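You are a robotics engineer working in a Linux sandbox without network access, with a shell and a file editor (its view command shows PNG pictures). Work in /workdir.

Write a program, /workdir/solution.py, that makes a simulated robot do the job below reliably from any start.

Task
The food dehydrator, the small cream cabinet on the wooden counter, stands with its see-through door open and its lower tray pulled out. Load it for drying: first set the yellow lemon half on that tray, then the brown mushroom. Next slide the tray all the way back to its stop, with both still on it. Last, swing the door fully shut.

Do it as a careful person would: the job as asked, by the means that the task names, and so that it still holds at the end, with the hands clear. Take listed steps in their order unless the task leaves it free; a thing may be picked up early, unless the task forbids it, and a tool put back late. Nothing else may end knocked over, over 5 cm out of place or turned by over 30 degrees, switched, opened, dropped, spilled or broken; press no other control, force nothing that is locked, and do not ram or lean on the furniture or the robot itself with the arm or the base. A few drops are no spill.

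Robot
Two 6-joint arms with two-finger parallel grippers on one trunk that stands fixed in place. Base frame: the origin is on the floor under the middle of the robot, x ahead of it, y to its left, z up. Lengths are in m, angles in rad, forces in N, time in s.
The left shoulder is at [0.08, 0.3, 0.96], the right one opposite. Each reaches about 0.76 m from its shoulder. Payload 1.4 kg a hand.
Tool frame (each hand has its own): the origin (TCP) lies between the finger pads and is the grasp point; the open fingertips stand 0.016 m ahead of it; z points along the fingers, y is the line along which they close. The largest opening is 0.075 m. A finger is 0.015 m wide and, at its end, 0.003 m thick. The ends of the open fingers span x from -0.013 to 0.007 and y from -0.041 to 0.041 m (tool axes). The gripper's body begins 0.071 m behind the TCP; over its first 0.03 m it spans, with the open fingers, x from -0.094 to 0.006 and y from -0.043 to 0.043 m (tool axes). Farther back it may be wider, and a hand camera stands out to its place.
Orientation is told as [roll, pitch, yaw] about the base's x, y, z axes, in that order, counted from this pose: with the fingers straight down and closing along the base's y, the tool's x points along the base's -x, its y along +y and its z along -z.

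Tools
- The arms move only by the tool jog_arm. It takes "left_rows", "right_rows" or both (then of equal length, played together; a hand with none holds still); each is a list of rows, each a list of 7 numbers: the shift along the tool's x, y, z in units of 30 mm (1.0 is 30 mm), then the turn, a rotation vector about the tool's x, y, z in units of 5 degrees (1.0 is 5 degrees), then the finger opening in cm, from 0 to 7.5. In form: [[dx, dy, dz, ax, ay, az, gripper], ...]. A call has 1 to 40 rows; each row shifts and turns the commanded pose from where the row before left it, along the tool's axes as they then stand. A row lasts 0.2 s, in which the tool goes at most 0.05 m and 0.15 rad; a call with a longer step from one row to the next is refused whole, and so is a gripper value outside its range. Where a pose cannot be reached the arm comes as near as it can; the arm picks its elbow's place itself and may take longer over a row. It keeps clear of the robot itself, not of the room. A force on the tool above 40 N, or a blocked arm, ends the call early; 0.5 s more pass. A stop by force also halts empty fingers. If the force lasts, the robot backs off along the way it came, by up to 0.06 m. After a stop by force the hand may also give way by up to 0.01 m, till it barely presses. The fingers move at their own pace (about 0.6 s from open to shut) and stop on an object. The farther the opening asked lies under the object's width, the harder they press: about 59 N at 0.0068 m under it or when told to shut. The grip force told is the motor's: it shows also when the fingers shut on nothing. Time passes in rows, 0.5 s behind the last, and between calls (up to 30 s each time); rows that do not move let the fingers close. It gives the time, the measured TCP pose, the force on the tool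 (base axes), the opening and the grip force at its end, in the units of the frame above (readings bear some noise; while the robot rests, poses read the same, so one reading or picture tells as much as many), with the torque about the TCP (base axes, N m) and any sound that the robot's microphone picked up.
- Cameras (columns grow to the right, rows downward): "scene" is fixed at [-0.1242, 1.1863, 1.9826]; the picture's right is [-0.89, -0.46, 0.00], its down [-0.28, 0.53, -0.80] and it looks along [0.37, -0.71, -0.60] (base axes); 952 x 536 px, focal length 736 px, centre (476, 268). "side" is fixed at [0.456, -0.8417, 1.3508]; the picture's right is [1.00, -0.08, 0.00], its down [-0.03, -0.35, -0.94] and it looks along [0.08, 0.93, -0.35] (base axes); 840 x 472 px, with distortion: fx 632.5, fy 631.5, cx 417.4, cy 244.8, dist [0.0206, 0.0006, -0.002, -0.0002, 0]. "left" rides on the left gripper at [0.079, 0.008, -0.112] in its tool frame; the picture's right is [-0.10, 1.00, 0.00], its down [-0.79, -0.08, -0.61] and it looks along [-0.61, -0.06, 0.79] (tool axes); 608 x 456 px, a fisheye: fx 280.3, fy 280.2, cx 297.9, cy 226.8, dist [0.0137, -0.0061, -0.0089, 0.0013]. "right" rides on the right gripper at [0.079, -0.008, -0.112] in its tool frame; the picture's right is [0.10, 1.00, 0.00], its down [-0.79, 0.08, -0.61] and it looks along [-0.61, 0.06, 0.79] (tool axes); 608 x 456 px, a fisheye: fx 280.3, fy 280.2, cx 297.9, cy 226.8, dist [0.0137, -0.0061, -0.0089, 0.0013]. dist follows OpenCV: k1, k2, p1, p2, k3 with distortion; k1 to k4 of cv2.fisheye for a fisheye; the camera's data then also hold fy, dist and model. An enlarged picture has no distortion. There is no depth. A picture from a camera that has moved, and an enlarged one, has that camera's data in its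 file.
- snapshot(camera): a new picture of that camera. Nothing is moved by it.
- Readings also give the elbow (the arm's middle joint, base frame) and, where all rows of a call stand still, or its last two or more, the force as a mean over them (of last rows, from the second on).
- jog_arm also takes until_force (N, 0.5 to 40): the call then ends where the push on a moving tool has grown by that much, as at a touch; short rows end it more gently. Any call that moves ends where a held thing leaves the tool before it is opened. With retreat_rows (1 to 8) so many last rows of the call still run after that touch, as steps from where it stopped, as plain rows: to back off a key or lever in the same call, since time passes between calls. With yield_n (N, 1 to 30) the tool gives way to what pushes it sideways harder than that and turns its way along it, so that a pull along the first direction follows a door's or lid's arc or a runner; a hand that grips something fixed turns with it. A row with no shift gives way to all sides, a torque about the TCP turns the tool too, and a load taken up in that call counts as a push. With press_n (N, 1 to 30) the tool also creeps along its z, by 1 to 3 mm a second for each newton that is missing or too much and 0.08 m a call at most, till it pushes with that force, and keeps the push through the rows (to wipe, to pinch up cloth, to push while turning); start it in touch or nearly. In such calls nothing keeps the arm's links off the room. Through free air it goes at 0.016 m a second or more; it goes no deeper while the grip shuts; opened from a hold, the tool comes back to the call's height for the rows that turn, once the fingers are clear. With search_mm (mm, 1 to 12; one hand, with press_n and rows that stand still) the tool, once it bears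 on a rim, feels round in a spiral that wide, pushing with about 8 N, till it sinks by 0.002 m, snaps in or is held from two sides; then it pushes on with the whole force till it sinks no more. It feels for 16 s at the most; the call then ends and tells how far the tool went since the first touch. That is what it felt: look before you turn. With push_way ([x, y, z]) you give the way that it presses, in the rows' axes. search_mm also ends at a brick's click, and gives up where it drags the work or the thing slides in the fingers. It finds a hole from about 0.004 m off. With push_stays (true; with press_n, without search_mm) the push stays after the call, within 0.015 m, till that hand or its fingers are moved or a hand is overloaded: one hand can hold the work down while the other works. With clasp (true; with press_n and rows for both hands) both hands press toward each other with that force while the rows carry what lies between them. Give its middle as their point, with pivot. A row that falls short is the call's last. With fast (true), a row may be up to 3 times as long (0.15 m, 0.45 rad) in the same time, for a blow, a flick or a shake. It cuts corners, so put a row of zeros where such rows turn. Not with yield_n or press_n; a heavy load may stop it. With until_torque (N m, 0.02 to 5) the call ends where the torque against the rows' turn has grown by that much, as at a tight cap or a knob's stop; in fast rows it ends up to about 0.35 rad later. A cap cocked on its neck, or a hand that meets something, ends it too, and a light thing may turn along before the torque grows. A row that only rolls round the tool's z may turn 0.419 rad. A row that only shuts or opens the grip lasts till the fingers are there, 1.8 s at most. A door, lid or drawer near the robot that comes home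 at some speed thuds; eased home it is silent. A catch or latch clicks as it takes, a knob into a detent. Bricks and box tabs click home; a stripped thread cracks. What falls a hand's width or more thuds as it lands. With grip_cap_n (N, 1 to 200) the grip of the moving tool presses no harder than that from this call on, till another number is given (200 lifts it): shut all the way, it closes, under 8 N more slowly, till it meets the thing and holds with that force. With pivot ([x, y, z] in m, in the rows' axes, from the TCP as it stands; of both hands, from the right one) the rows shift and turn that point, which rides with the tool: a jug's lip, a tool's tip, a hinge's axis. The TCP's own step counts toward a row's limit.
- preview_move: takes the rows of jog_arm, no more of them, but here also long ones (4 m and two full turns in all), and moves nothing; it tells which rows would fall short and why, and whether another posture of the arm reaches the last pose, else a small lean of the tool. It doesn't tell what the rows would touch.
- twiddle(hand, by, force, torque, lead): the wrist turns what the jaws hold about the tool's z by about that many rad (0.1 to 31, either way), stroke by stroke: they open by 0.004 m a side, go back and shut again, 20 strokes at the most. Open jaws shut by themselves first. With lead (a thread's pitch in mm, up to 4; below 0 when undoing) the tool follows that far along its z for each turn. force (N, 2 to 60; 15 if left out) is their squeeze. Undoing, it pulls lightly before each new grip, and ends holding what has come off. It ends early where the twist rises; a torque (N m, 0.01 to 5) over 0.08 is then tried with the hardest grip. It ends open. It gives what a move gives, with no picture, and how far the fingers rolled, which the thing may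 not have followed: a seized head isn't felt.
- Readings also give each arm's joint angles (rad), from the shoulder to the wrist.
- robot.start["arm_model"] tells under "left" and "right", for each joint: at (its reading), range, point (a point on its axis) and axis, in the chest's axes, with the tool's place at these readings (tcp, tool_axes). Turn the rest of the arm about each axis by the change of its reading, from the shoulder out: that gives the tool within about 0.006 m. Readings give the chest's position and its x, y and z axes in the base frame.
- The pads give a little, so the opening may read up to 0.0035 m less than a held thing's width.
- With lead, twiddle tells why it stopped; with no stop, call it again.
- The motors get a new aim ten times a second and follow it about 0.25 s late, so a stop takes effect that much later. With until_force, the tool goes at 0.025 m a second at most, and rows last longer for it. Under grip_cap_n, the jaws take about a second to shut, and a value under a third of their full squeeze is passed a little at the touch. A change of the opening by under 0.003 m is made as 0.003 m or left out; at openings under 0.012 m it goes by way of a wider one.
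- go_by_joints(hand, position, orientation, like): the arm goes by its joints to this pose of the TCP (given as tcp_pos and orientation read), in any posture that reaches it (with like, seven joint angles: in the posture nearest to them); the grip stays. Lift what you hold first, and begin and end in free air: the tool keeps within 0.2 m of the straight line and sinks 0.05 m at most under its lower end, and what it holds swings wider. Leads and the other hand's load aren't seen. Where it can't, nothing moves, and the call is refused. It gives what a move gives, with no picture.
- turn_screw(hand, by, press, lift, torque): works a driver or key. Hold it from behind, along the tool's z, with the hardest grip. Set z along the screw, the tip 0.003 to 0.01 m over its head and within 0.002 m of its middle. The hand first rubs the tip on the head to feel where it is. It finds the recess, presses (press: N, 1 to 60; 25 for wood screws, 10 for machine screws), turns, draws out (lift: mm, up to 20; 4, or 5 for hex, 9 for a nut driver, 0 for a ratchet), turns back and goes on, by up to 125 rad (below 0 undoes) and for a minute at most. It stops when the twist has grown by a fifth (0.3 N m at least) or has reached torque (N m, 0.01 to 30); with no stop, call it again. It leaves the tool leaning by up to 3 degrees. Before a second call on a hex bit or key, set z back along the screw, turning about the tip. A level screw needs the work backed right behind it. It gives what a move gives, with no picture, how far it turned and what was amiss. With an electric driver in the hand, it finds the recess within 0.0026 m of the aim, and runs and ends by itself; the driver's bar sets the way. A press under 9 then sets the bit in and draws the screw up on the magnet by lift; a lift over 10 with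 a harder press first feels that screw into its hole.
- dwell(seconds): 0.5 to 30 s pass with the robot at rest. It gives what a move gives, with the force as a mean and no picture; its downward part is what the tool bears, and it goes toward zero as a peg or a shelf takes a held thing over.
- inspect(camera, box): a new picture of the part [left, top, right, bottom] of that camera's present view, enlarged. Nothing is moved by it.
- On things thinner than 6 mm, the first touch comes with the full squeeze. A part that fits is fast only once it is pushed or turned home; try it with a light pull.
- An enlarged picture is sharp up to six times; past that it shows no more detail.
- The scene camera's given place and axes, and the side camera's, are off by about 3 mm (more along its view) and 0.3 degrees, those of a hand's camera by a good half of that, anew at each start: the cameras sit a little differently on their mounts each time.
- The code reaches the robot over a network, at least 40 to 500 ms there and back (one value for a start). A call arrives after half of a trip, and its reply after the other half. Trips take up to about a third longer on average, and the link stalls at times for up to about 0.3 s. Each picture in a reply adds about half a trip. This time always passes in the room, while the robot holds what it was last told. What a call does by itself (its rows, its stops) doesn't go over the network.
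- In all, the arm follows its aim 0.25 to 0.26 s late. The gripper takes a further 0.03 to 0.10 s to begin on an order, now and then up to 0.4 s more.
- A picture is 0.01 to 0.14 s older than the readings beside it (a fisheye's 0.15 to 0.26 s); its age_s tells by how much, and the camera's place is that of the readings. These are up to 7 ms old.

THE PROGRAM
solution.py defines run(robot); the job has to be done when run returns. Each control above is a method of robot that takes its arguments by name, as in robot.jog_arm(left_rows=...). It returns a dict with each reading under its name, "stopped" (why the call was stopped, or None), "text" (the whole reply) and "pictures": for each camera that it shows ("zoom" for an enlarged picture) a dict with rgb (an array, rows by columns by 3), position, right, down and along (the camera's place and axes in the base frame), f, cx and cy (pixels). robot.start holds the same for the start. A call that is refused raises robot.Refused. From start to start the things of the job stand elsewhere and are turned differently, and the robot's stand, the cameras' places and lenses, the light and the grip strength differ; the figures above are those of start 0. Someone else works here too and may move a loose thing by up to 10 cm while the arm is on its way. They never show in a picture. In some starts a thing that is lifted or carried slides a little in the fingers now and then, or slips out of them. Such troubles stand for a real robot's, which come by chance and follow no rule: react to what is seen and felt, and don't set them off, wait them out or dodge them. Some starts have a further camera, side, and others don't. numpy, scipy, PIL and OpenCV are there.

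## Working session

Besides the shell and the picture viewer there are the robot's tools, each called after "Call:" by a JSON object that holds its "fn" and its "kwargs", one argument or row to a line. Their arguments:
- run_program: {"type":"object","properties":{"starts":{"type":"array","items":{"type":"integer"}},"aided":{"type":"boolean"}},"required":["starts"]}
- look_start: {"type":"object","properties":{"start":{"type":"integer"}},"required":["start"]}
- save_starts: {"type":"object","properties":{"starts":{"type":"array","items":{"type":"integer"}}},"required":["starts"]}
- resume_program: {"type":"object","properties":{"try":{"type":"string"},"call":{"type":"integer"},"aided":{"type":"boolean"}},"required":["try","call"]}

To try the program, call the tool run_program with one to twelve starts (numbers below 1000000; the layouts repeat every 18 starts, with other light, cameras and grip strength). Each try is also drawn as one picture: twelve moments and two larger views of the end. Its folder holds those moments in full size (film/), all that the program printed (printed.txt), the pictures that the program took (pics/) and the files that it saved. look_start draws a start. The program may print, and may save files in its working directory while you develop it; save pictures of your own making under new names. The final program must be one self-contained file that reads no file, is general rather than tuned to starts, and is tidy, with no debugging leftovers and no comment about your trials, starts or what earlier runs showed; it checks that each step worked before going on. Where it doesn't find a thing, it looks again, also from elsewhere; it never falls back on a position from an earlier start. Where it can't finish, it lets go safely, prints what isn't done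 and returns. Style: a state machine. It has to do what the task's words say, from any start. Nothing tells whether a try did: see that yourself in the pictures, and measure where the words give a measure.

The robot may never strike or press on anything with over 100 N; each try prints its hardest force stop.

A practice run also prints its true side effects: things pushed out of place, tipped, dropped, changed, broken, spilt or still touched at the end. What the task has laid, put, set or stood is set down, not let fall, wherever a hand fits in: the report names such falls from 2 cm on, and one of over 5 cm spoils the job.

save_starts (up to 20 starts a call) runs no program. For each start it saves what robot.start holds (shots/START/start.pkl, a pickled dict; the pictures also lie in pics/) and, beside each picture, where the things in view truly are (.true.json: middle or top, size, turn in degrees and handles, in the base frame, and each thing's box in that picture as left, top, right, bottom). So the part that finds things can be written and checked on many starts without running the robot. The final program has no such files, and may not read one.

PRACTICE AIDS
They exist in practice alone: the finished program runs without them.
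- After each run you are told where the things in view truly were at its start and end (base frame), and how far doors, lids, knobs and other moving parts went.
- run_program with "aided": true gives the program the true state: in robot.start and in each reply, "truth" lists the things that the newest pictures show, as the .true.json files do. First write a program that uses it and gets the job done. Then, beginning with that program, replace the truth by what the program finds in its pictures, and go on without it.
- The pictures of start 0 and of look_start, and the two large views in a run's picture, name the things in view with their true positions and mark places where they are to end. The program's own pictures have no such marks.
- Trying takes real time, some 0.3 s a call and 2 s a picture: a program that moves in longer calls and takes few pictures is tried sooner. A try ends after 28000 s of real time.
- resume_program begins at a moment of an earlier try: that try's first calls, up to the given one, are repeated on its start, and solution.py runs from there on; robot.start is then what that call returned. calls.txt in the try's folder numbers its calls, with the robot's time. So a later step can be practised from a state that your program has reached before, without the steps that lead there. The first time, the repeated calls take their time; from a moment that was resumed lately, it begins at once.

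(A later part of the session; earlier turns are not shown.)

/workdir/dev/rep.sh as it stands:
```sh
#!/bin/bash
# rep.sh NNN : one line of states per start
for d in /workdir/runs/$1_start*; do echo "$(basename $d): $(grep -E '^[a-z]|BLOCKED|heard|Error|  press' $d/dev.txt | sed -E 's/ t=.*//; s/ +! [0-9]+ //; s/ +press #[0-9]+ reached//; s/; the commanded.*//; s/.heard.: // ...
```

Call:
{"fn": "run_program", "kwargs": {
  "starts": [108,109,110,111,112,113,114,115,116]
}}

```text
start 108: the program ran to its end; ended at 276 s after 119 calls; force stops 0; side effects: none; picture: runs/022_start108/film.png
truly, at the start (base frame, m): lemon half middle [0.588, -0.134, 0.915], turned -30.0 degrees; lower dehydrator tray mesh top [0.69, 0.03, 0.943], turned -90.0 degrees; mushroom middle [0.684, -0.282, 0.922], turned -33.0 degrees; lower dehydrator tray middle [0.687, 0.03, 0.943], slid to 0.16 (shut 0.0, open 0.17); dehydrator door middle [0.576, 0.211, 1.0], turned to 108.0 degrees (shut 0.0, open 110.0); empty ginger ale can middle [0.6, -0.396, 0.944], turned -90.0 degrees; tumble dryer start button middle [0.501, 0.415, 0.76], slid to -0.0 (shut 0.0, open 0.002); empty lemonade can middle [0.61, -0.481, 0.944], turned -90.0 degrees; rechargeable battery middle [0.68, -0.611, 0.907], turned -90.0 degrees; tumble dryer program dial middle [0.493, 0.675, 0.776], turned to 0.0 degrees (shut 0.0, open 315.0)
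truly, at the end (base frame, m): lower dehydrator tray middle [0.847, 0.03, 0.943], slid to 0.0 (shut 0.0, open 0.17); dehydrator door middle [0.715, 0.025, 1.0], turned to 0.0 degrees (shut 0.0, open 110.0); dehydrator dial middle [0.709, -0.06, 1.13], turned to 0.0 degrees (shut 0.0, open 180.0); empty ginger ale can middle [0.6, -0.396, 0.944], turned -90.0 degrees; tumble dryer start button middle [0.501, 0.415, 0.76], slid to -0.0 (shut 0.0, open 0.002); tumble dryer power button middle [0.501, 0.52, 0.76], slid to -0.0 (shut 0.0, open 0.002); upper dehydrator tray middle [0.847, 0.03, 1.018], slid to 0.0 (shut 0.0, open 0.17); empty lemonade can middle [0.61, -0.481, 0.944], turned -90.0 degrees; food dehydrator middle [0.85, 0.03, 1.03], turned -90.0 degrees
truly, parts that move: lower dehydrator tray slides from 0 (shut) to 170 (open) mm: 160 at the start, -0 to 160 on the way, 0 at the end; dehydrator door turns from 0 (shut) to 110 (open) degrees: 108 at the start, -0 to 108 on the way, 0 at the end; tumble dryer start button slides from 0 (shut) to 2 (open) mm: -0 at the start, -0 to -0 on the way, -0 at the end; tumble dryer program dial turns from 0 (shut) to 315 (open) degrees: 0 at the start, 0 to 0 on the way, 0 at the end; tumble dryer power button slides from 0 (shut) to 2 (open) mm: -0 at the start, -0 to -0 on the way, -0 at the end; dehydrator dial turns from 0 (shut) to 180 (open) degrees: 0 at the start, 0 to 0 on the way, 0 at the end; upper dehydrator tray slides from 0 (shut) to 170 (open) mm: 0 at the start, 0 to 0 on the way, 0 at the end; clothes peg jaw turns from 0 (shut) to 14 (open) degrees: -0 at the start, -0 to -0 on the way, -0 at the end

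start 109: the program ran to its end; ended at 523 s after 221 calls; force stops 0; side effects: none; picture: runs/022_start109/film.png
truly, at the start (base frame, m): lemon half middle [0.698, -0.176, 0.915], turned 33.0 degrees; lower dehydrator tray mesh top [0.74, -0.02, 0.943], turned -90.0 degrees; mushroom middle [0.59, -0.198, 0.922], turned 121.0 degrees; lower dehydrator tray middle [0.737, -0.02, 0.943], slid to 0.16 (shut 0.0, open 0.17); dehydrator door middle [0.626, 0.161, 1.0], turned to 108.0 degrees (shut 0.0, open 110.0); tumble dryer start button middle [0.551, 0.365, 0.76], slid to -0.0 (shut 0.0, open 0.002); tumble dryer power button middle [0.551, 0.47, 0.76], slid to -0.0 (shut 0.0, open 0.002); empty ginger ale can middle [0.65, -0.343, 0.944], turned -90.0 degrees; empty lemonade can middle [0.66, -0.428, 0.944], turned -90.0 degrees; tumble dryer program dial middle [0.543, 0.625, 0.776], turned to 0.0 degrees (shut 0.0, open 315.0); rechargeable battery middle [0.73, -0.558, 0.907], turned -90.0 degrees
truly, at the end (base frame, m): lemon half middle [0.695, -0.004, 0.959], turned 84.0 degrees; lower dehydrator tray mesh top [0.74, -0.02, 0.943], turned -90.0 degrees; mushroom middle [0.59, -0.198, 0.922], turned 121.0 degrees; lower dehydrator tray middle [0.737, -0.02, 0.943], slid to 0.16 (shut 0.0, open 0.17); dehydrator door middle [0.626, 0.161, 1.0], turned to 108.0 degrees (shut 0.0, open 110.0); empty ginger ale can middle [0.65, -0.343, 0.944], turned -90.0 degrees; empty lemonade can middle [0.66, -0.428, 0.944], turned -90.0 degrees; dehydrator dial middle [0.759, -0.11, 1.13], turned to 0.0 degrees (shut 0.0, open 180.0); tumble dryer start button middle [0.551, 0.365, 0.76], slid to -0.0 (shut 0.0, open 0.002); rechargeable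 battery middle [0.73, -0.558, 0.907], turned -90.0 degrees; tumble dryer power button middle [0.551, 0.47, 0.76], slid to -0.0 (shut 0.0, open 0.002)
truly, parts that move: lower dehydrator tray slides from 0 (shut) to 170 (open) mm: 160 at the start, 160 to 160 on the way, 160 at the end; dehydrator door turns from 0 (shut) to 110 (open) degrees: 108 at the start, 108 to 108 on the way, 108 at the end; tumble dryer start button slides from 0 (shut) to 2 (open) mm: -0 at the start, -0 to -0 on the way, -0 at the end; tumble dryer power button slides from 0 (shut) to 2 (open) mm: -0 at the start, -0 to -0 on the way, -0 at the end; tumble dryer program dial turns from 0 (shut) to 315 (open) degrees: 0 at the start, 0 to 0 on the way, 0 at the end; dehydrator dial turns from 0 (shut) to 180 (open) degrees: 0 at the start, 0 to 0 on the way, 0 at the end; upper dehydrator tray slides from 0 (shut) to 170 (open) mm: 0 at the start, 0 to 0 on the way, 0 at the end
Not done: mushroom on the tray, tray slid in, door shut

start 110: the program ran to its end; ended at 304 s after 125 calls; force stops 0; side effects: none; picture: runs/022_start110/film.png
truly, at the start (base frame, m): lemon half middle [0.646, -0.318, 0.915], turned 23.0 degrees; lower dehydrator tray mesh top [0.69, 0.03, 0.943], turned -90.0 degrees; mushroom middle [0.523, -0.403, 0.922], turned 171.0 degrees; lower dehydrator tray middle [0.687, 0.03, 0.943], slid to 0.16 (shut 0.0, open 0.17); dehydrator door middle [0.576, 0.211, 1.0], turned to 108.0 degrees (shut 0.0, open 110.0); tumble dryer start button middle [0.501, 0.415, 0.76], slid to -0.0 (shut 0.0, open 0.002); empty ginger ale can middle [0.6, -0.475, 0.944], turned -90.0 degrees; tumble dryer power button middle [0.501, 0.52,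 0.76], slid to -0.0 (shut 0.0, open 0.002); empty lemonade can middle [0.61, -0.56, 0.944], turned -90.0 degrees; tumble dryer program dial middle [0.493, 0.675, 0.776], turned to 0.0 degrees (shut 0.0, open 315.0)
truly, at the end (base frame, m): lower dehydrator tray middle [0.847, 0.03, 0.943], slid to 0.0 (shut 0.0, open 0.17); dehydrator door middle [0.714, 0.025, 1.0], turned to 0.0 degrees (shut 0.0, open 110.0); dehydrator dial middle [0.709, -0.06, 1.13], turned to 0.0 degrees (shut 0.0, open 180.0); tumble dryer start button middle [0.501, 0.415, 0.76], slid to -0.0 (shut 0.0, open 0.002); upper dehydrator tray middle [0.847, 0.03, 1.018], slid to 0.0 (shut 0.0, open 0.17); empty ginger ale can middle [0.6, -0.475, 0.944], turned -90.0 degrees; tumble dryer power button middle [0.501, 0.52, 0.76], slid to -0.0 (shut 0.0, open 0.002); food dehydrator middle [0.85, 0.03, 1.03], turned -90.0 degrees
truly, parts that move: lower dehydrator tray slides from 0 (shut) to 170 (open) mm: 160 at the start, -0 to 160 on the way, 0 at the end; dehydrator door turns from 0 (shut) to 110 (open) degrees: 108 at the start, -0 to 108 on the way, 0 at the end; tumble dryer start button slides from 0 (shut) to 2 (open) mm: -0 at the start, -0 to -0 on the way, -0 at the end; tumble dryer power button slides from 0 (shut) to 2 (open) mm: -0 at the start, -0 to -0 on the way, -0 at the end; tumble dryer program dial turns from 0 (shut) to 315 (open) degrees: 0 at the start, 0 to 0 on the way, 0 at the end; dehydrator dial turns from 0 (shut) to 180 (open) degrees: 0 at the start, 0 to 0 on the way, 0 at the end; charger switch turns from -7 (shut) to 7 (open) degrees: -7 at the start, -7 to -7 on the way, -7 at the end; left charger contact slides from 0 (shut) to 7 (open) mm: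 -0 at the start, -0 to -0 on the way, -0 at the end
the right arm: stopped in row 27 (right hand): the held thing left the tool; the commanded pose is now the measured one

start 111: the program ran to its end; ended at 250 s after 113 calls; force stops 0; side effects: none; picture: runs/022_start111/film.png
truly, at the start (base frame, m): lemon half middle [0.551, -0.16, 0.915], turned -25.0 degrees; lower dehydrator tray mesh top [0.69, -0.02, 0.943], turned -90.0 degrees; mushroom middle [0.526, -0.287, 0.922], turned 159.0 degrees; lower dehydrator tray middle [0.687, -0.02, 0.943], slid to 0.16 (shut 0.0, open 0.17); dehydrator door middle [0.576, 0.161, 1.0], turned to 108.0 degrees (shut 0.0, open 110.0); tumble dryer start button middle [0.501, 0.365, 0.76], slid to -0.0 (shut 0.0, open 0.002); empty ginger ale can middle [0.6, -0.347, 0.944], turned -90.0 degrees; tumble dryer power button middle [0.501, 0.47, 0.76], slid to -0.0 (shut 0.0, open 0.002); empty lemonade can middle [0.61, -0.432, 0.944], turned -90.0 degrees; tumble dryer program dial middle [0.493, 0.625, 0.776], turned to 0.0 degrees (shut 0.0, open 315.0); rechargeable battery middle [0.68, -0.562, 0.907], turned -90.0 degrees; rechargeable battery middle [0.692, -0.602, 0.907], turned -81.0 degrees; dehydrator dial middle [0.709, -0.11, 1.13], turned to 0.0 degrees (shut 0.0, open 180.0); rechargeable battery middle [0.68, -0.642, 0.907], turned -72.0 degrees
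truly, at the end (base frame, m): dehydrator door middle [0.714, -0.025, 1.0], turned to 0.0 degrees (shut 0.0, open 110.0); empty ginger ale can middle [0.6, -0.347, 0.944], turned -90.0 degrees; dehydrator dial middle [0.709, -0.11, 1.13], turned to 0.0 degrees (shut 0.0, open 180.0); empty lemonade can middle [0.61, -0.432, 0.944], turned -90.0 degrees; tumble dryer start button middle [0.501, 0.365, 0.76], slid to -0.0 (shut 0.0, open 0.002); tumble dryer power button middle [0.501, 0.47, 0.76], slid to -0.0 (shut 0.0, open 0.002); food dehydrator middle [0.85, -0.02, 1.03], turned -90.0 degrees
truly, parts that move: lower dehydrator tray slides from 0 (shut) to 170 (open) mm: 160 at the start, -0 to 160 on the way, 0 at the end; dehydrator door turns from 0 (shut) to 110 (open) degrees: 108 at the start, 0 to 108 on the way, 0 at the end; tumble dryer start button slides from 0 (shut) to 2 (open) mm: -0 at the start, -0 to -0 on the way, -0 at the end; tumble dryer power button slides from 0 (shut) to 2 (open) mm: -0 at the start, -0 to -0 on the way, -0 at the end; tumble dryer program dial turns from 0 (shut) to 315 (open) degrees: 0 at the start, 0 to 0 on the way, 0 at the end; dehydrator dial turns from 0 (shut) to 180 (open) degrees: 0 at the start, 0 to 0 on the way, 0 at the end; upper dehydrator tray slides from 0 (shut) to 170 (open) mm: 0 at the start, 0 to 0 on the way, 0 at the end; clothes peg jaw turns from 0 (shut) to 14 (open) degrees: -0 at the start, -0 to -0 on the way, -0 at the end
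the right arm: stopped in row 2 (right hand): the held thing left the tool; the commanded pose is now the measured one

start 112: the program ran to its end; ended at 232 s after 101 calls; force stops 0; side effects: none; picture: runs/022_start112/film.png
truly, at the start (base frame, m): lemon half middle [0.58, -0.27, 0.915], turned -115.0 degrees; lower dehydrator tray mesh top [0.69, 0.03, 0.943], turned -90.0 degrees; mushroom middle [0.684, -0.286, 0.922], turned -48.0 degrees; lower dehydrator tray middle [0.687, 0.03, 0.943], slid to 0.16 (shut 0.0, open 0.17); dehydrator door middle [0.576, 0.211, 1.0], turned to 108.0 degrees (shut 0.0, open 110.0); tumble dryer start button middle [0.501, 0.415, 0.76], slid to -0.0 (shut 0.0, open 0.002); empty ginger ale can middle [0.6, -0.47, 0.944], turned -90.0 degrees; tumble dryer power button middle [0.501, 0.52, 0.76], slid to -0.0 (shut 0.0, open 0.002); empty lemonade can middle [0.61, -0.555, 0.944], turned -90.0 degrees; tumble dryer program dial middle [0.493, 0.675, 0.776], turned to 0.0 degrees (shut 0.0, open 315.0)
truly, at the end (base frame, m): lower dehydrator tray middle [0.847, 0.03, 0.943], slid to 0.0 (shut 0.0, open 0.17); dehydrator door middle [0.714, 0.025, 1.0], turned to 0.0 degrees (shut 0.0, open 110.0); dehydrator dial middle [0.709, -0.06, 1.13], turned to 0.0 degrees (shut 0.0, open 180.0); tumble dryer start button middle [0.501, 0.415, 0.76], slid to -0.0 (shut 0.0, open 0.002); upper dehydrator tray middle [0.847, 0.03, 1.018], slid to 0.0 (shut 0.0, open 0.17); empty ginger ale can middle [0.6, -0.47, 0.944], turned -90.0 degrees; tumble dryer power button middle [0.501, 0.52, 0.76], slid to -0.0 (shut 0.0, open 0.002); food dehydrator middle [0.85, 0.03, 1.03], turned -90.0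 degrees
truly, parts that move: lower dehydrator tray slides from 0 (shut) to 170 (open) mm: 160 at the start, -0 to 160 on the way, 0 at the end; dehydrator door turns from 0 (shut) to 110 (open) degrees: 108 at the start, -0 to 108 on the way, 0 at the end; tumble dryer start button slides from 0 (shut) to 2 (open) mm: -0 at the start, -0 to -0 on the way, -0 at the end; tumble dryer power button slides from 0 (shut) to 2 (open) mm: -0 at the start, -0 to -0 on the way, -0 at the end; tumble dryer program dial turns from 0 (shut) to 315 (open) degrees: 0 at the start, 0 to 0 on the way, 0 at the end; dehydrator dial turns from 0 (shut) to 180 (open) degrees: 0 at the start, 0 to 0 on the way, 0 at the end; upper dehydrator tray slides from 0 (shut) to 170 (open) mm: 0 at the start, 0 to 0 on the way, 0 at the end; clothes peg jaw turns from 0 (shut) to 14 (open) degrees: -0 at the start, -0 to -0 on the way, -0 at the end

start 113: the program ran to its end; ended at 264 s after 152 calls; force stops 0; side effects: none; picture: runs/022_start113/film.png
truly, at the start (base frame, m): lemon half middle [0.616, -0.079, 0.915], turned 55.0 degrees; lower dehydrator tray mesh top [0.69, 0.13, 0.943], turned -90.0 degrees; mushroom middle [0.568, -0.248, 0.922], turned 50.0 degrees; lower dehydrator tray middle [0.687, 0.13, 0.943], slid to 0.16 (shut 0.0, open 0.17); dehydrator door middle [0.576, 0.311, 1.0], turned to 108.0 degrees (shut 0.0, open 110.0); empty ginger ale can middle [0.6, -0.335, 0.944], turned -90.0 degrees; empty lemonade can middle [0.61, -0.42, 0.944], turned -90.0 degrees; tumble dryer start button middle [0.501, 0.515, 0.76], slid to -0.0 (shut 0.0, open 0.002); rechargeable battery middle [0.68, -0.55, 0.907], turned -90.0 degrees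; tumble dryer power button middle [0.501, 0.62, 0.76], slid to -0.0 (shut 0.0, open 0.002); rechargeable battery middle [0.692, -0.59, 0.907], turned -81.0 degrees; rechargeable battery middle [0.68, -0.63, 0.907], turned -72.0 degrees
truly, at the end (base frame, m): lemon half middle [0.787, 0.124, 0.959], turned 70.0 degrees; lower dehydrator tray mesh top [0.85, 0.13, 0.943], turned -90.0 degrees; mushroom middle [0.784, 0.054, 0.966], turned 87.0 degrees; lower dehydrator tray middle [0.847, 0.13, 0.943], slid to 0.0 (shut 0.0, open 0.17); dehydrator door middle [0.576, 0.311, 1.0], turned to 108.0 degrees (shut 0.0, open 110.0); dehydrator dial middle [0.709, 0.04, 1.13], turned to 0.0 degrees (shut 0.0, open 180.0); tumble dryer start button middle [0.501, 0.515, 0.76], slid to -0.0 (shut 0.0, open 0.002); empty ginger ale can middle [0.6, -0.335, 0.944], turned -90.0 degrees; upper dehydrator tray middle [0.847, 0.13, 1.018], slid to 0.0 (shut 0.0, open 0.17); tumble dryer power button middle [0.501, 0.62, 0.76], slid to -0.0 (shut 0.0, open 0.002); food dehydrator middle [0.85, 0.13, 1.03], turned -90.0 degrees
truly, parts that move: lower dehydrator tray slides from 0 (shut) to 170 (open) mm: 160 at the start, -0 to 160 on the way, 0 at the end; dehydrator door turns from 0 (shut) to 110 (open) degrees: 108 at the start, 108 to 108 on the way, 108 at the end; tumble dryer start button slides from 0 (shut) to 2 (open) mm: -0 at the start, -0 to -0 on the way, -0 at the end; tumble dryer power button slides from 0 (shut) to 2 (open) mm: -0 at the start, -0 to -0 on the way, -0 at the end; dehydrator dial turns from 0 (shut) to 180 (open) degrees: 0 at the start, 0 to 0 on the way, 0 at the end; upper dehydrator tray slides from 0 (shut) to 170 (open) mm: 0 at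 the start, 0 to 0 on the way, 0 at the end; charger switch turns from -7 (shut) to 7 (open) degrees: -7 at the start, -7 to -7 on the way, -7 at the end; left charger contact slides from 0 (shut) to 7 (open) mm: -0 at the start, -0 to -0 on the way, -0 at the end
no way to push the door
no way to push the door
no way to push the door
no way to push the door
no way to push the door
no way to push the door
no way to push the door
no way to push the door
no way to push the door
no way to push the door
no way to push the door
no way to push the door
no way to push the door
no way to push the door
no way to push the door
no way to push the door
Not done: door shut

start 114: the program ran to its end; ended at 238 s after 96 calls; force stops 0; side effects: none; picture: runs/022_start114/film.png
truly, at the start (base frame, m): lemon half middle [0.535, -0.222, 0.915], turned 136.0 degrees; lower dehydrator tray mesh top [0.64, 0.03, 0.943], turned -90.0 degrees; mushroom middle [0.597, -0.33, 0.922], turned 122.0 degrees; lower dehydrator tray middle [0.637, 0.03, 0.943], slid to 0.16 (shut 0.0, open 0.17); dehydrator door middle [0.526, 0.211, 1.0], turned to 108.0 degrees (shut 0.0, open 110.0); tumble dryer start button middle [0.451, 0.415, 0.76], slid to -0.0 (shut 0.0, open 0.002); empty ginger ale can middle [0.55, -0.477, 0.944], turned -90.0 degrees; tumble dryer power button middle [0.451, 0.52, 0.76], slid to -0.0 (shut 0.0, open 0.002); empty lemonade can middle [0.56, -0.562, 0.944], turned -90.0 degrees; tumble dryer program dial middle [0.443, 0.675, 0.776], turned to 0.0 degrees (shut 0.0, open 315.0); upper dehydrator tray middle [0.797, 0.03, 1.018], slid to 0.0 (shut 0.0, open 0.17); dehydrator dial middle [0.659, -0.06, 1.13], turned to 0.0 degrees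 (shut 0.0, open 180.0)
truly, at the end (base frame, m): dehydrator door middle [0.664, 0.025, 1.0], turned to 0.0 degrees (shut 0.0, open 110.0); dehydrator dial middle [0.659, -0.06, 1.13], turned to 0.0 degrees (shut 0.0, open 180.0); tumble dryer start button middle [0.451, 0.415, 0.76], slid to -0.0 (shut 0.0, open 0.002); tumble dryer power button middle [0.451, 0.52, 0.76], slid to -0.0 (shut 0.0, open 0.002); empty ginger ale can middle [0.55, -0.477, 0.944], turned -90.0 degrees; food dehydrator middle [0.8, 0.03, 1.03], turned -90.0 degrees
truly, parts that move: lower dehydrator tray slides from 0 (shut) to 170 (open) mm: 160 at the start, -0 to 160 on the way, 0 at the end; dehydrator door turns from 0 (shut) to 110 (open) degrees: 108 at the start, 0 to 108 on the way, 0 at the end; tumble dryer start button slides from 0 (shut) to 2 (open) mm: -0 at the start, -0 to -0 on the way, -0 at the end; tumble dryer power button slides from 0 (shut) to 2 (open) mm: -0 at the start, -0 to -0 on the way, -0 at the end; tumble dryer program dial turns from 0 (shut) to 315 (open) degrees: 0 at the start, 0 to 0 on the way, 0 at the end; upper dehydrator tray slides from 0 (shut) to 170 (open) mm: 0 at the start, 0 to 0 on the way, 0 at the end; dehydrator dial turns from 0 (shut) to 180 (open) degrees: 0 at the start, 0 to 0 on the way, 0 at the end; clothes peg jaw turns from 0 (shut) to 14 (open) degrees: -0 at the start, -0 to -0 on the way, -0 at the end

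start 115: the program ran to its end; ended at 267 s after 105 calls; force stops 0; side effects: none; picture: runs/022_start115/film.png
truly, at the start (base frame, m): lemon half middle [0.628, -0.33, 0.915], turned 144.0 degrees; lower dehydrator tray mesh top [0.69, -0.07, 0.943], turned -90.0 degrees; mushroom middle [0.531, -0.491, 0.922], turned 59.0 degrees; lower dehydrator tray middle [0.687, -0.07, 0.943], slid to 0.16 (shut 0.0, open 0.17); dehydrator door middle [0.576, 0.111, 1.0], turned to 108.0 degrees (shut 0.0, open 110.0); tumble dryer start button middle [0.501, 0.315, 0.76], slid to -0.0 (shut 0.0, open 0.002); tumble dryer power button middle [0.501, 0.42, 0.76], slid to -0.0 (shut 0.0, open 0.002); tumble dryer program dial middle [0.493, 0.575, 0.776], turned to 0.0 degrees (shut 0.0, open 315.0); empty ginger ale can middle [0.6, -0.6, 0.944], turned -90.0 degrees; dehydrator dial middle [0.709, -0.16, 1.13], turned to 0.0 degrees (shut 0.0, open 180.0); empty lemonade can middle [0.61, -0.685, 0.944], turned -90.0 degrees
truly, at the end (base frame, m): dehydrator door middle [0.715, -0.075, 1.0], turned to 0.0 degrees (shut 0.0, open 110.0); dehydrator dial middle [0.709, -0.16, 1.13], turned to 0.0 degrees (shut 0.0, open 180.0); tumble dryer start button middle [0.501, 0.315, 0.76], slid to -0.0 (shut 0.0, open 0.002); food dehydrator middle [0.85, -0.07, 1.03], turned -90.0 degrees; tumble dryer power button middle [0.501, 0.42, 0.76], slid to -0.0 (shut 0.0, open 0.002)
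truly, parts that move: lower dehydrator tray slides from 0 (shut) to 170 (open) mm: 160 at the start, -0 to 160 on the way, 0 at the end; dehydrator door turns from 0 (shut) to 110 (open) degrees: 108 at the start, 0 to 108 on the way, 0 at the end; tumble dryer start button slides from 0 (shut) to 2 (open) mm: -0 at the start, -0 to -0 on the way, -0 at the end; tumble dryer power button slides from 0 (shut) to 2 (open) mm: -0 at the start, -0 to -0 on the way, -0 at the end; tumble dryer program dial turns from 0 (shut) to 315 (open) degrees: 0 at the start, 0 to 0 on the way, 0 at the end; dehydrator dial turns from 0 (shut) to 180 (open) degrees: 0 at the start, 0 to 0 on the way, 0 at the end; upper dehydrator tray slides from 0 (shut) to 170 (open) mm: 0 at the start, 0 to 0 on the way, 0 at the end; clothes peg jaw turns from 0 (shut) to 14 (open) degrees: -0 at the start, -0 to -0 on the way, -0 at the end

start 116: the program ran to its end; ended at 256 s after 111 calls; force stops 0; side effects: none; picture: runs/022_start116/film.png
truly, at the start (base frame, m): lemon half middle [0.58, -0.085, 0.915], turned -12.0 degrees; lower dehydrator tray mesh top [0.69, -0.02, 0.943], turned -90.0 degrees; mushroom middle [0.531, -0.296, 0.922], turned -106.0 degrees; lower dehydrator tray middle [0.687, -0.02, 0.943], slid to 0.16 (shut 0.0, open 0.17); dehydrator door middle [0.576, 0.161, 1.0], turned to 108.0 degrees (shut 0.0, open 110.0); tumble dryer start button middle [0.501, 0.365, 0.76], slid to -0.0 (shut 0.0, open 0.002); empty ginger ale can middle [0.545, -0.385, 0.944], turned -90.0 degrees; tumble dryer power button middle [0.501, 0.47, 0.76], slid to -0.0 (shut 0.0, open 0.002); empty lemonade can middle [0.555, -0.47, 0.944], turned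 -90.0 degrees; tumble dryer program dial middle [0.493, 0.625, 0.776], turned to 0.0 degrees (shut 0.0, open 315.0); rechargeable battery middle [0.625, -0.6, 0.907], turned -90.0 degrees; rechargeable battery middle [0.637, -0.64, 0.907], turned -81.0 degrees; dehydrator dial middle [0.709, -0.11, 1.13], turned to 0.0 degrees (shut 0.0, open 180.0); rechargeable battery middle [0.625, -0.68, 0.907], turned -72.0 degrees
truly, at the end (base frame, m): lower dehydrator tray middle [0.847, -0.02, 0.943], slid to 0.0 (shut 0.0, open 0.17); dehydrator door middle [0.715, -0.025, 1.0], turned to 0.0 degrees (shut 0.0, open 110.0); dehydrator dial middle [0.709, -0.11, 1.13], turned to 0.0 degrees (shut 0.0, open 180.0); empty ginger ale can middle [0.545, -0.385, 0.944], turned -90.0 degrees; empty lemonade can middle [0.555, -0.47, 0.944], turned -90.0 degrees; tumble dryer start button middle [0.501, 0.365, 0.76], slid to -0.0 (shut 0.0, open 0.002); upper dehydrator tray middle [0.847, -0.02, 1.018], slid to 0.0 (shut 0.0, open 0.17); food dehydrator middle [0.85, -0.02, 1.03], turned -90.0 degrees; tumble dryer power button middle [0.501, 0.47, 0.76], slid to -0.0 (shut 0.0, open 0.002)
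truly, parts that move: lower dehydrator tray slides from 0 (shut) to 170 (open) mm: 160 at the start, -0 to 160 on the way, 0 at the end; dehydrator door turns from 0 (shut) to 110 (open) degrees: 108 at the start, 0 to 108 on the way, 0 at the end; tumble dryer start button slides from 0 (shut) to 2 (open) mm: -0 at the start, -0 to -0 on the way, -0 at the end; tumble dryer power button slides from 0 (shut) to 2 (open) mm: -0 at the start, -0 to -0 on the way, -0 at the end; tumble dryer program dial turns from 0 (shut) to 315 (open) degrees: 0 at the start, 0 to 0 on the way, 0 at the end; dehydrator dial turns from 0 (shut) to 180 (open) degrees: 0 at the start, 0 to 0 on the way, 0 at the end; upper dehydrator tray slides from 0 (shut) to 170 (open) mm: 0 at the start, 0 to 0 on the way, 0 at the end; clothes peg jaw turns from 0 (shut) to 14 (open) degrees: -0 at the start, -0 to -0 on the way, -0 at the end
```

```bash
cd /workdir/dev; ./rep.sh 022 | cut -c1-420; echo; sed -n '/^set_down/,$p' ../runs/022_start109/dev.txt | sed -n '8,50p' | cut -c1-160
```

```text
022_start108: locate PICK survey approach close_in PICK survey push_tray  1.2 locate survey swing_door {'click'}  1.3 check_door end 273.2 
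022_start109: locate survey approach close_in survey approach close_in survey approach close_in survey approach close_in survey approach close_in survey approach close_in survey approach close_in survey approach close_in survey approach close_in survey approach close_in survey approach close_in survey approach close_in survey approach close_in survey approach close_in survey approach close_in PICK give_up end 522.8 
022_start110: locate survey approach close_in PICK survey approach close_in take carry    BLOCKED the right arm: stopped in row 27 (right hand): the held thing left the tool recover PICK survey push_tray  -3.1 locate survey swing_door {'click'}  5.5 check_door end 301.3 
022_start111: locate PICK survey approach close_in take    BLOCKED the right arm: stopped in row 2 (right hand): the held thing left the tool recover carry set_down survey push_tray  3.8 locate survey swing_door check_door swing_door {'click'}  4.9 check_door end 248.6 
022_start112: locate PICK PICK survey push_tray  0.9 locate survey swing_door {'click'}  7.5 check_door end 229.5 
022_start113: locate PICK PICK survey push_tray  -2.5 locate survey swing_door    BLOCKED no way to push the door recover check_door swing_door    BLOCKED no way to push the door recover check_door swing_door    BLOCKED no way to push the door recover check_door swing_door    BLOCKED no way to push the door recover check_door swing_door    BLOCKED no way to push the door recover check_door swing_door    BLOCKED no wa
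022_start114: locate PICK PICK survey push_tray  -3.8 locate survey swing_door {'click'}  5.4 check_door end 235.1 
022_start115: locate PICK PICK survey push_tray  -1.2 locate survey swing_door check_door swing_door {'click'}  2.2 check_door end 264.1 
022_start116: locate PICK PICK survey push_tray {'thud'}  -2.9 locate survey swing_door check_door swing_door {'click'}  3.5 check_door end 253.7 

give_up t=512.0 mt None
    follow #220 l at [-338.6  220.8  174.9] [-20.2  46.1] miss [1.4 0.8 4.9] F [-0.4  0.9 -0.6] w 74.9 f 0.0
    follow #221 r at [-302.4 -260.   166.1] [10.2 43.2] miss [-2.4  0.  -3.9] F [3.3 0.7 1.3] w 71.3 f 0.1
end 522.8
```

```bash
cd /workdir/dev; grep -h "close_to" ../runs/022_start*/dev.txt | awk '{printf "%s:%s/%s  ", $3,$5,$7}'; echo; sed -n '/^push_tray/,$p' ../runs/022_start113/dev.txt | grep -v follow | head -24 | cut -c1-160; head -12 ../runs/022_start113/dev.txt | cut -c1-160
```

```text
50.3:54.2/5.8  43.5:45.1/5.9  50.3:54.5/6.3  50.3:54.9/4.2  43.5:48.3/1.8  43.5:45.3/1.8  50.3:54.7/3.2  43.5:44.9/19.6  50.3:54.8/4.2  43.5:46.2/5.8  50.3:54.6/8.3  43.5:48.3/1.5  50.3:54.7/8.0  43.5:47.3/2.8  50.3:54.6/3.7  43.5:47.9/1.7  50.3:54.6/6.4  43.5:47.3/3.1  
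push_tray t=129.7 mt None
    sight_cabinet #63 share 0.72 shift [-7.8 -2.8 -2.4] turn [-0.2  0.1  0.5]
    press #77 reached -2.5
locate t=186.4 mt None
    find_door #84 108.0 true None
survey t=186.4 mt None
    sight_cabinet #85 share 0.89 shift [-1.2 -2.3  2.4] turn [0.5 0.3 0.6]
    find_tray #87 0 true None
    find_cans #87 [[-111.0, -546.0], [-117.0, -462.0]]
    find_food #87 lemon half [86.2  1.  57. ] tilt 0 score 0.88 
    find_food #87 mushroom [ 82.1 -73.2  64.1] tilt 0 score 0.75 
swing_door t=186.4 mt None
   BLOCKED no way to push the door
recover t=186.4 mt None
check_door t=186.4 mt None
    sight_cabinet #88 share 0.35 shift [-8.7 10.1 -3.2] turn [2.  2.6 4.9]
    sight_cabinet #89 share 0.94 shift [ 0.1 -0.9  0.1] turn [ 0.1 -0.   0.1]
    find_door #91 108.5 true None
swing_door t=202.7 mt None
   BLOCKED no way to push the door
recover t=202.7 mt None
check_door t=202.7 mt None
    sight_cabinet #93 share 0.82 shift [-8.1 12.1  2.3] turn [ 1.7 -0.1 -1.9]
    sight_cabinet #94 share 0.93 shift [-0.  -0.4 -0.1] turn [ 0. -0.  0.]
locate t=0.0 mt None
    find_door #4 108.0 true None
survey t=0.0 mt None
    follow #5 r at [-301.6 -259.4  171.8] [10.4 42. ] miss [-1.6  0.6  1.8] F [-1.2 -3.1 -4. ] w 74.9 f 0.0
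    sight_cabinet #6 share 0.93 shift [ 1.5 -3.7  2.2] turn [-2.3 -0.4  2.6]
    find_tray #8 160 true None
    find_cans #8 [[-123.0, -462.0], [-111.0, -546.0], [-21.0, -738.0], [-117.0, -648.0], [-69.0, -684.0]]
    find_food #8 lemon half [-103.5 -208.9   15.2] tilt 0 score 1.03 
    find_food #8 mushroom [-152.1 -378.1   22.9] tilt 0 score 0.80 
approach t=9.8 mt None
    follow #10 r at [-143.7 -228.4   48.4] [21.1 46.9] miss [ 2.2 -3.  -4.6] F [-5.5 -2.  -0.4] w 74.9 f 0.0
    follow #11 r at [-145.9 -224.3   52. ] [22.2 47.9] miss [-0.1  1.1 -1. ] F [-1.7 -1.6 -1.5] w 74.9 f 0.0
```

```bash
cd /workdir/dev; head -60 ../runs/022_start109/dev.txt | cut -c1-150; grep -B3 -A14 "close_to #.* 43.5" ../runs/022_start111/dev.txt | cut -c1-170
```

```text
locate t=0.0 mt None
    find_door #4 108.0 true None
survey t=0.0 mt None
    follow #5 r at [-300.7 -260.8  169.7] [ 9.7 42.1] miss [-0.7 -0.8 -0.3] F [-1.   0.1 -2.1] w 74.9 f 0.1
    sight_cabinet #6 share 0.89 shift [-8.  -6.6 -1.1] turn [-0.4  1.3  0.8]
    find_tray #8 160 true None
    find_cans #8 [[-111.0, -414.0], [-117.0, -324.0]]
    find_food #8 lemon half [ -71.4 -155.9   15.7] tilt 0 score 0.87 
    find_food #8 mushroom [-178.  -179.1   23.1] tilt 0 score 0.83 
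approach t=9.6 mt None
    follow #10 r at [ -90.5 -174.2   66.6] [40.8 52.5] miss [ 0.4 -1.2  0.9] F [-15.3  -1.8  -2.5] w 71.0 f 0.1
close_in t=26.8 mt None grasp [41.  52.5] app [-14.2 -12.3  51.7] merit 2
    sight_cabinet #11 share 0.83 shift [ 2.   1.3 -4.5] turn [0.5 0.3 0.1]
    spot_food #11 lemon half None  
survey t=26.8 mt None
    follow #12 r at [-299.4 -258.9  171.3] [10.7 42.3] miss [0.6 1.1 1.3] F [ 2.7 -0.9  1.3] w 71.0 f 0.0
    sight_cabinet #13 share 0.97 shift [ 1.7 -0.7  2. ] turn [-1.1 -0.5 -0. ]
    find_tray #15 160 true None
    find_cans #15 [[-117.0, -324.0], [-111.0, -408.0]]
    find_food #15 lemon half [-106.8 -242.8   17.3] tilt 0 score 0.75 
    find_food #15 mushroom [-178.2 -179.6   23.6] tilt 0 score 0.78 
approach t=33.2 mt None
    follow #17 r at [-128.8 -228.8   63.3] [-34.1  47.4] miss [-0.9 -0.3 -4.6] F [-7.7 -3.1 -2.5] w 74.9 f 0.1
close_in t=49.7 mt None grasp [-34.   47.5] app [-15.6  10.5  51.7] merit 16
    sight_cabinet #18 share 0.85 shift [-1.2  2.7 -0.5] turn [ 0.9  0.3 -0.1]
    spot_food #18 lemon half [-110.7 -242.1   15.5] tilt 0 [-3.9  0.7 -1.8] 
    follow #19 r at [-131.3 -227.8   62.3] [-34.6  47.2] miss [ 0.5  0.  -3.8] F [ 4.4 -0.1 -0.6] w 74.9 f 0.1
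    follow #20 r at [-122.9 -234.4   41.3] [-34.   47.8] miss [ 0.4 -0.8  3.6] F [0.8 0.2 2.2] w 74.9 f 0.0
    follow #21 r at [-120.2 -235.2   29.6] [-33.8  48. ] miss [-0.8  1.1  4.9] F [-1.6  0.1  0.4] w 74.9 f 0.0
    follow #22 r at [-118.2 -237.6   20.2] [-33.7  48. ] miss [-1.9  0.8  5.8] F [ 0.4 -0.9  1.7] w 74.9 f 0.0
    spot_food #23 lemon half None  
    follow #24 r at [-133.2 -226.3   68.5] [-33.9  47.7] miss [-1.4  1.5  2.4] F [ 0.6 -0.3 -2.1] w 74.9 f 0.0
survey t=59.5 mt None
    follow #25 r at [-302.9 -258.6  177.4] [ 9.5 43.2] miss [-2.9  1.4  7.4] F [1.7 1.9 1. ] w 74.9 f 0.1
    sight_cabinet #26 share 0.97 shift [ 1.6 -0.6  1.1] turn [-1.1 -0.5  0.2]
    find_tray #28 160 true None
    find_cans #28 [[-117.0, -324.0], [-111.0, -408.0]]
    find_food #28 lemon half [-106.8 -242.9   17.4] tilt 0 score 0.75 
    find_food #28 mushroom [-178.2 -179.5   23.5] tilt 0 score 0.78 
approach t=64.3 mt None
    follow #30 r at [-130.5 -231.2   62.2] [-26.4  44.3] miss [-1.2  0.4 -6. ] F [-7.5 -3.  -2.6] w 74.9 f 0.2
    follow #31 r at [-129.4 -230.9   68.7] [-26.5  44.9] miss [-0.   0.7  0.4] F [-6.1 -1.9 -2.8] w 74.9 f 0.1
close_in t=82.0 mt None grasp [-26.6  45. ] app [-16.8   8.4  51.7] merit 16
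    sight_cabinet #32 share 0.76 shift [-0.1  0.7  1.4] turn [-0.8  0.  -0. ]
    spot_food #32 lemon half [-110.3 -242.8   19.5] tilt 0 [-3.5  0.   2.1] 
    follow #33 r at [-132.8 -232.1   63.2] [-27.3  44.7] miss [ 0.  -0.6 -7.2] F [8.2 1.7 1.1] w 74.9 f 0.1
    follow #34 r at [-124.1 -235.6   46.9] [-26.8  45.3] miss [-0.6  0.6  5. ] F [-2.7  0.5  0.8] w 74.9 f 0.0
    follow #35 r at [-121.  -237.2   36.8] [-26.6  45.5] miss [-1.7  1.1  7.7] F [-0.2  1.4  0.7] w 74.9 f 0.2
    follow #36 r at [-117.7 -239.3   26.2] [-26.1  45.4] miss [-1.7  0.6  7.5] F [0.6 0.8 2.7] w 74.9 f 0.0
    spot_food #37 lemon half None  
    follow #38 r at [-136.1 -231.4   72.1] [-26.2  44.9] miss [-3.3  0.2  1.8] F [ 2.3  1.  -1.7] w 74.9 f 0.1
survey t=91.6 mt None
    follow #39 r at [-303.3 -260.1  175.4] [ 9.9 42.3] miss [-3.3 -0.1  5.4] F [1.3 0.5 1.4] w 74.9 f 0.1
    sight_cabinet #40 share 0.95 shift [0.4 1.8 0. ] turn [ 0.6  0.  -0.1]
    find_tray #42 160 true None
    find_cans #42 [[-117.0, -324.0], [-111.0, -408.0]]
    find_food #42 lemon half [-106.8 -242.7   17.3] tilt 0 score 0.75 
    find_food #42 mushroom [-178.2 -179.6   23.7] tilt 0 score 0.78 
approach t=96.5 mt None
    follow #44 r at [-127.  -227.9   67.6] [-33.6  45. ] miss [ 0.6  0.7 -0.6] F [-8.1 -2.1 -2.6] w 74.9 f 0.1
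    follow #37 r at [-193.1 -266.2   24.6] [ 1.6 57.2] miss [-0.6  0.4 -0.2] F [-3.8 -1.1  0.5] w 74.5 f 0.0
    spot_food #38 mushroom [-188.1 -266.4   23.8] tilt 0 [ 2.7  0.2 -0.8] 
take t=85.2 mt None
    close_to #39 43.5 w 44.9 f 19.6
    ! 40 {'stopped': 'stopped in row 2 (right hand): the held thing left the tool; the commanded pose is now the measured one', 'stopped in row 2 (right hand)': 'the held
   BLOCKED the right arm: stopped in row 2 (right hand): the held thing left the tool; the commanded pose is now the measured one
recover t=89.7 mt None
    follow #41 r at [-194.8 -267.3   39.2] [ 1.7 56.6] miss [-2.   0.4 -1.6] F [ 0.1  0.3 -2.3] w 42.8 f 9.6
carry t=91.1 mt None
    sight_cabinet #42 share 0.76 shift [ 0.3  0.8 -2.2] turn [ 0.2 -0.2  0.1]
    spot_food #42 mushroom None  
    follow #43 r at [-100.4   42.9   93.9] [30.2 57.2] miss [-0.  -1.6 -0.2] F [-5.6 -4.1 -2.1] w 42.8 f 9.2
set_down t=103.1 mt None spot [-96.   46.7  43. ] [30.  57.2] merit 21 held [-8.3 -0.3  0.5]
    sight_cabinet #44 share 0.70 shift [-3.2 -4.  -1.8] turn [ 0.4  0.9 -0.6]
    spot_food #44 mushroom [-85.3  40.1  95.1] tilt 1 [13.8 -0.9  3.8] 
    follow #45 r at [-114.3   46.3   73. ] [29.7 56.4] miss [-0.1  1.1 -5. ] F [8.1 3.8 1.6] w 42.8 f 8.7
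    follow #46 r at [-112.9   44.4   69.6] [29.8 57.4] miss [ 1.4 -0.8 -0.4] F [6.3 3.1 0.9] w 42.8 f 9.5
    follow #47 r at [-113.6   47.6   69.4] [29.9 58.2] miss [0.6 2.4 6.3] F [6.9 3.3 2. ] w 42.8 f 8.9
```

```bash
cd /workdir/dev; sed -n '12,60p' lib.py; cat t_plan2.py | head -30
```

```text
    return st,th
def true_cab(th):
    return Cabinet(np.array(th['dehydrator door']['pivot'])-HINGE,0.0,0.16,np.radians(108))
def pose_of(r,h): return np.array(r[h+'_tcp_pos']), Rotation.from_euler('xyz',r[h+'_orientation']).as_matrix()@FINGERS_DOWN
def canvas(v,s=1):
    im=v.picture['rgb'][:,:,::-1].copy(); im[v.blocked>0]=im[v.blocked>0]//2+np.array([60,0,0],np.uint8)
    return cv2.resize(im,None,fx=s,fy=s,interpolation=cv2.INTER_CUBIC)
def dots(im,uv,col=(0,0,255),s=1,r=1):
    for u,w in np.reshape(uv,(-1,2)):
        if abs(u)<5000 and abs(w)<5000: cv2.circle(im,(int(((u+.5)*s-.5)*8),int(((w+.5)*s-.5)*8)),int(r*8),col,-1,cv2.LINE_AA,3)
def mont(ims,n,path='/workdir/dev/a.png'):
    h=max(i.shape[0] for i in ims);w=max(i.shape[1] for i in ims)
    ims=[cv2.copyMakeBorder(i,0,h-i.shape[0],0,w-i.shape[1],0) for i in ims]
    while len(ims)%n: ims.append(np.zeros_like(ims[0]))
    cv2.imwrite(path,np.vstack([np.hstack(ims[i:i+n]) for i in range(0,len(ims),n)]))
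def fixed_view(st,c):
    v=View(st['pictures'][c])
    for h in('left','right'):
        v.block(*Kinematics(st,h).balls(*pose_of(st,h),0.075),0.012)
    return v
def getlog(run):
    d=glob.glob(f'/workdir/runs/{int(run):03d}_start*') if str(run).isdigit() else [f'/workdir/runs/{run}']
    L=pickle.load(open(d[0]+'/log.pkl','rb'))
    files=sorted(glob.glob(d[0]+'/pics/*.png'))
    for n,k,r in L:
        for c,p in (r.get('pictures') or {}).items():
            f=next(f for f in files if f.endswith('_'+c+'.png')); files.remove(f); p['rgb']=cv2.imread(f)[:,:,::-1].copy()
    return L
def ik(K,tcp,axes):
    at=K.solve(tcp,axes); outward=np.cross(at.sideways,UP); fu=lambda v:np.arctan2(v@outward,v[2])
    a=fu(at.elbow-at.shoulder); b=fu(at.knuckle-at.elbow)-a+ELBOW_STRAIGHT; c=fu(at.wrist-at.knuckle)-a-b
    return np.array([np.arctan2(outward[1],outward[0]),a,b,(c+np.pi)%(2*np.pi)-np.pi,np.pi/2-np.arcsin(axes[:,2]@at.sideways),-np.arctan2(axes[:,1]@at.across,axes[:,0]@at.across)])
def cases(pat,fn):
    out=[]
    for f in sorted(glob.glob(f'/workdir/runs/{pat}/cases.pkl')):
        for c in pickle.load(open(f,'rb')):
            if c['fn']!=fn: continue
            c['run']=f.split('/')[-2]; c['cab']=Cabinet(**c['cab']); out.append(c)
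    return out
def views_of(c):
    vs=[]
    for p in c['views']:
        v=View({**p['pic'],'rgb':cv2.imdecode(p['pic']['rgb'],-1)}); v.blocked=cv2.imdecode(p['blocked'],-1); vs.append(v)
    return vs
def true_food(c,kind):
    t=c['truth'].get(kind.name); h=c['truth'].get('dehydrator door')
    return Food(kind,c['cab'].point(np.array(t['centre'])+[0,0,kind.middle-kind.height/2]-(np.array(h['pivot'])-HINGE)),UP)
def kind_of(c): return LEMON if c['kind'].startswith('lemon') else MUSHROOM
def crop(im,uv,r,s=1):
from lib import *
class R: pass
for s in range(18):
    st,th=load(s); T=true_cab(th); r=R(); r.start=st; rd=dict(st); arms=[Arm(r,h,rd) for h in('right','left')]
    cans=[CAN.post(np.array(th[n]['centre'][:2]+[.9])) for n in th if ' can' in n]
    fixed=T.shell()+T.tray(True)+[T.dial(),T.counter()]+T.off_limits()+cans
    t=time.time(); out=f'{s} push'
    for a in arms:
        p=plan_push(a,T,fixed+T.door()); out+=f' {a.hand[0]} {p.merit*1000:.0f} Y{T.local(p.home[0])[1]:.3f} t{np.degrees(np.arccos(-p.home[1][2,2])):.0f} y{np.degrees(np.arctan2(p.home[1][1,2],p.home[1][0,2])):.0f}'
    C=replace(T,tray_out=0)
    for i in range(3):
        w=max((plan_swing(a,C,fixed) for a in arms),key=lambda w:w.merit); q=C.local(w.poses[-1][0])
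        out+=f' | {w.arm.hand[0]} to {np.degrees(w.end_angle):.0f} m{w.merit+.2*w.end_angle:.3f} r{np.linalg.norm((q-HINGE)[:2]):.2f} z{q[2]:.2f} t{np.degrees(np.arccos(-w.poses[-1][1][2,2])):.0f}'
        if i==0:
            try:
                P=plan_path(w.arm,w.poses[0],0,fixed+C.door()); out+=f' path gap {min(clearance(w.arm,p,R_,0,fixed+C.door()) for p,R_ in P):.3f} start {clearance(w.arm,*w.arm.pose(),.075,fixed+C.door()):.3f}'
            except Blocked: out+=' NOPATH'
        C=replace(C,door_angle=w.end_angle)
        if w.end_angle==0: break
    print(out,f'{time.time()-t:.1f}s')
```

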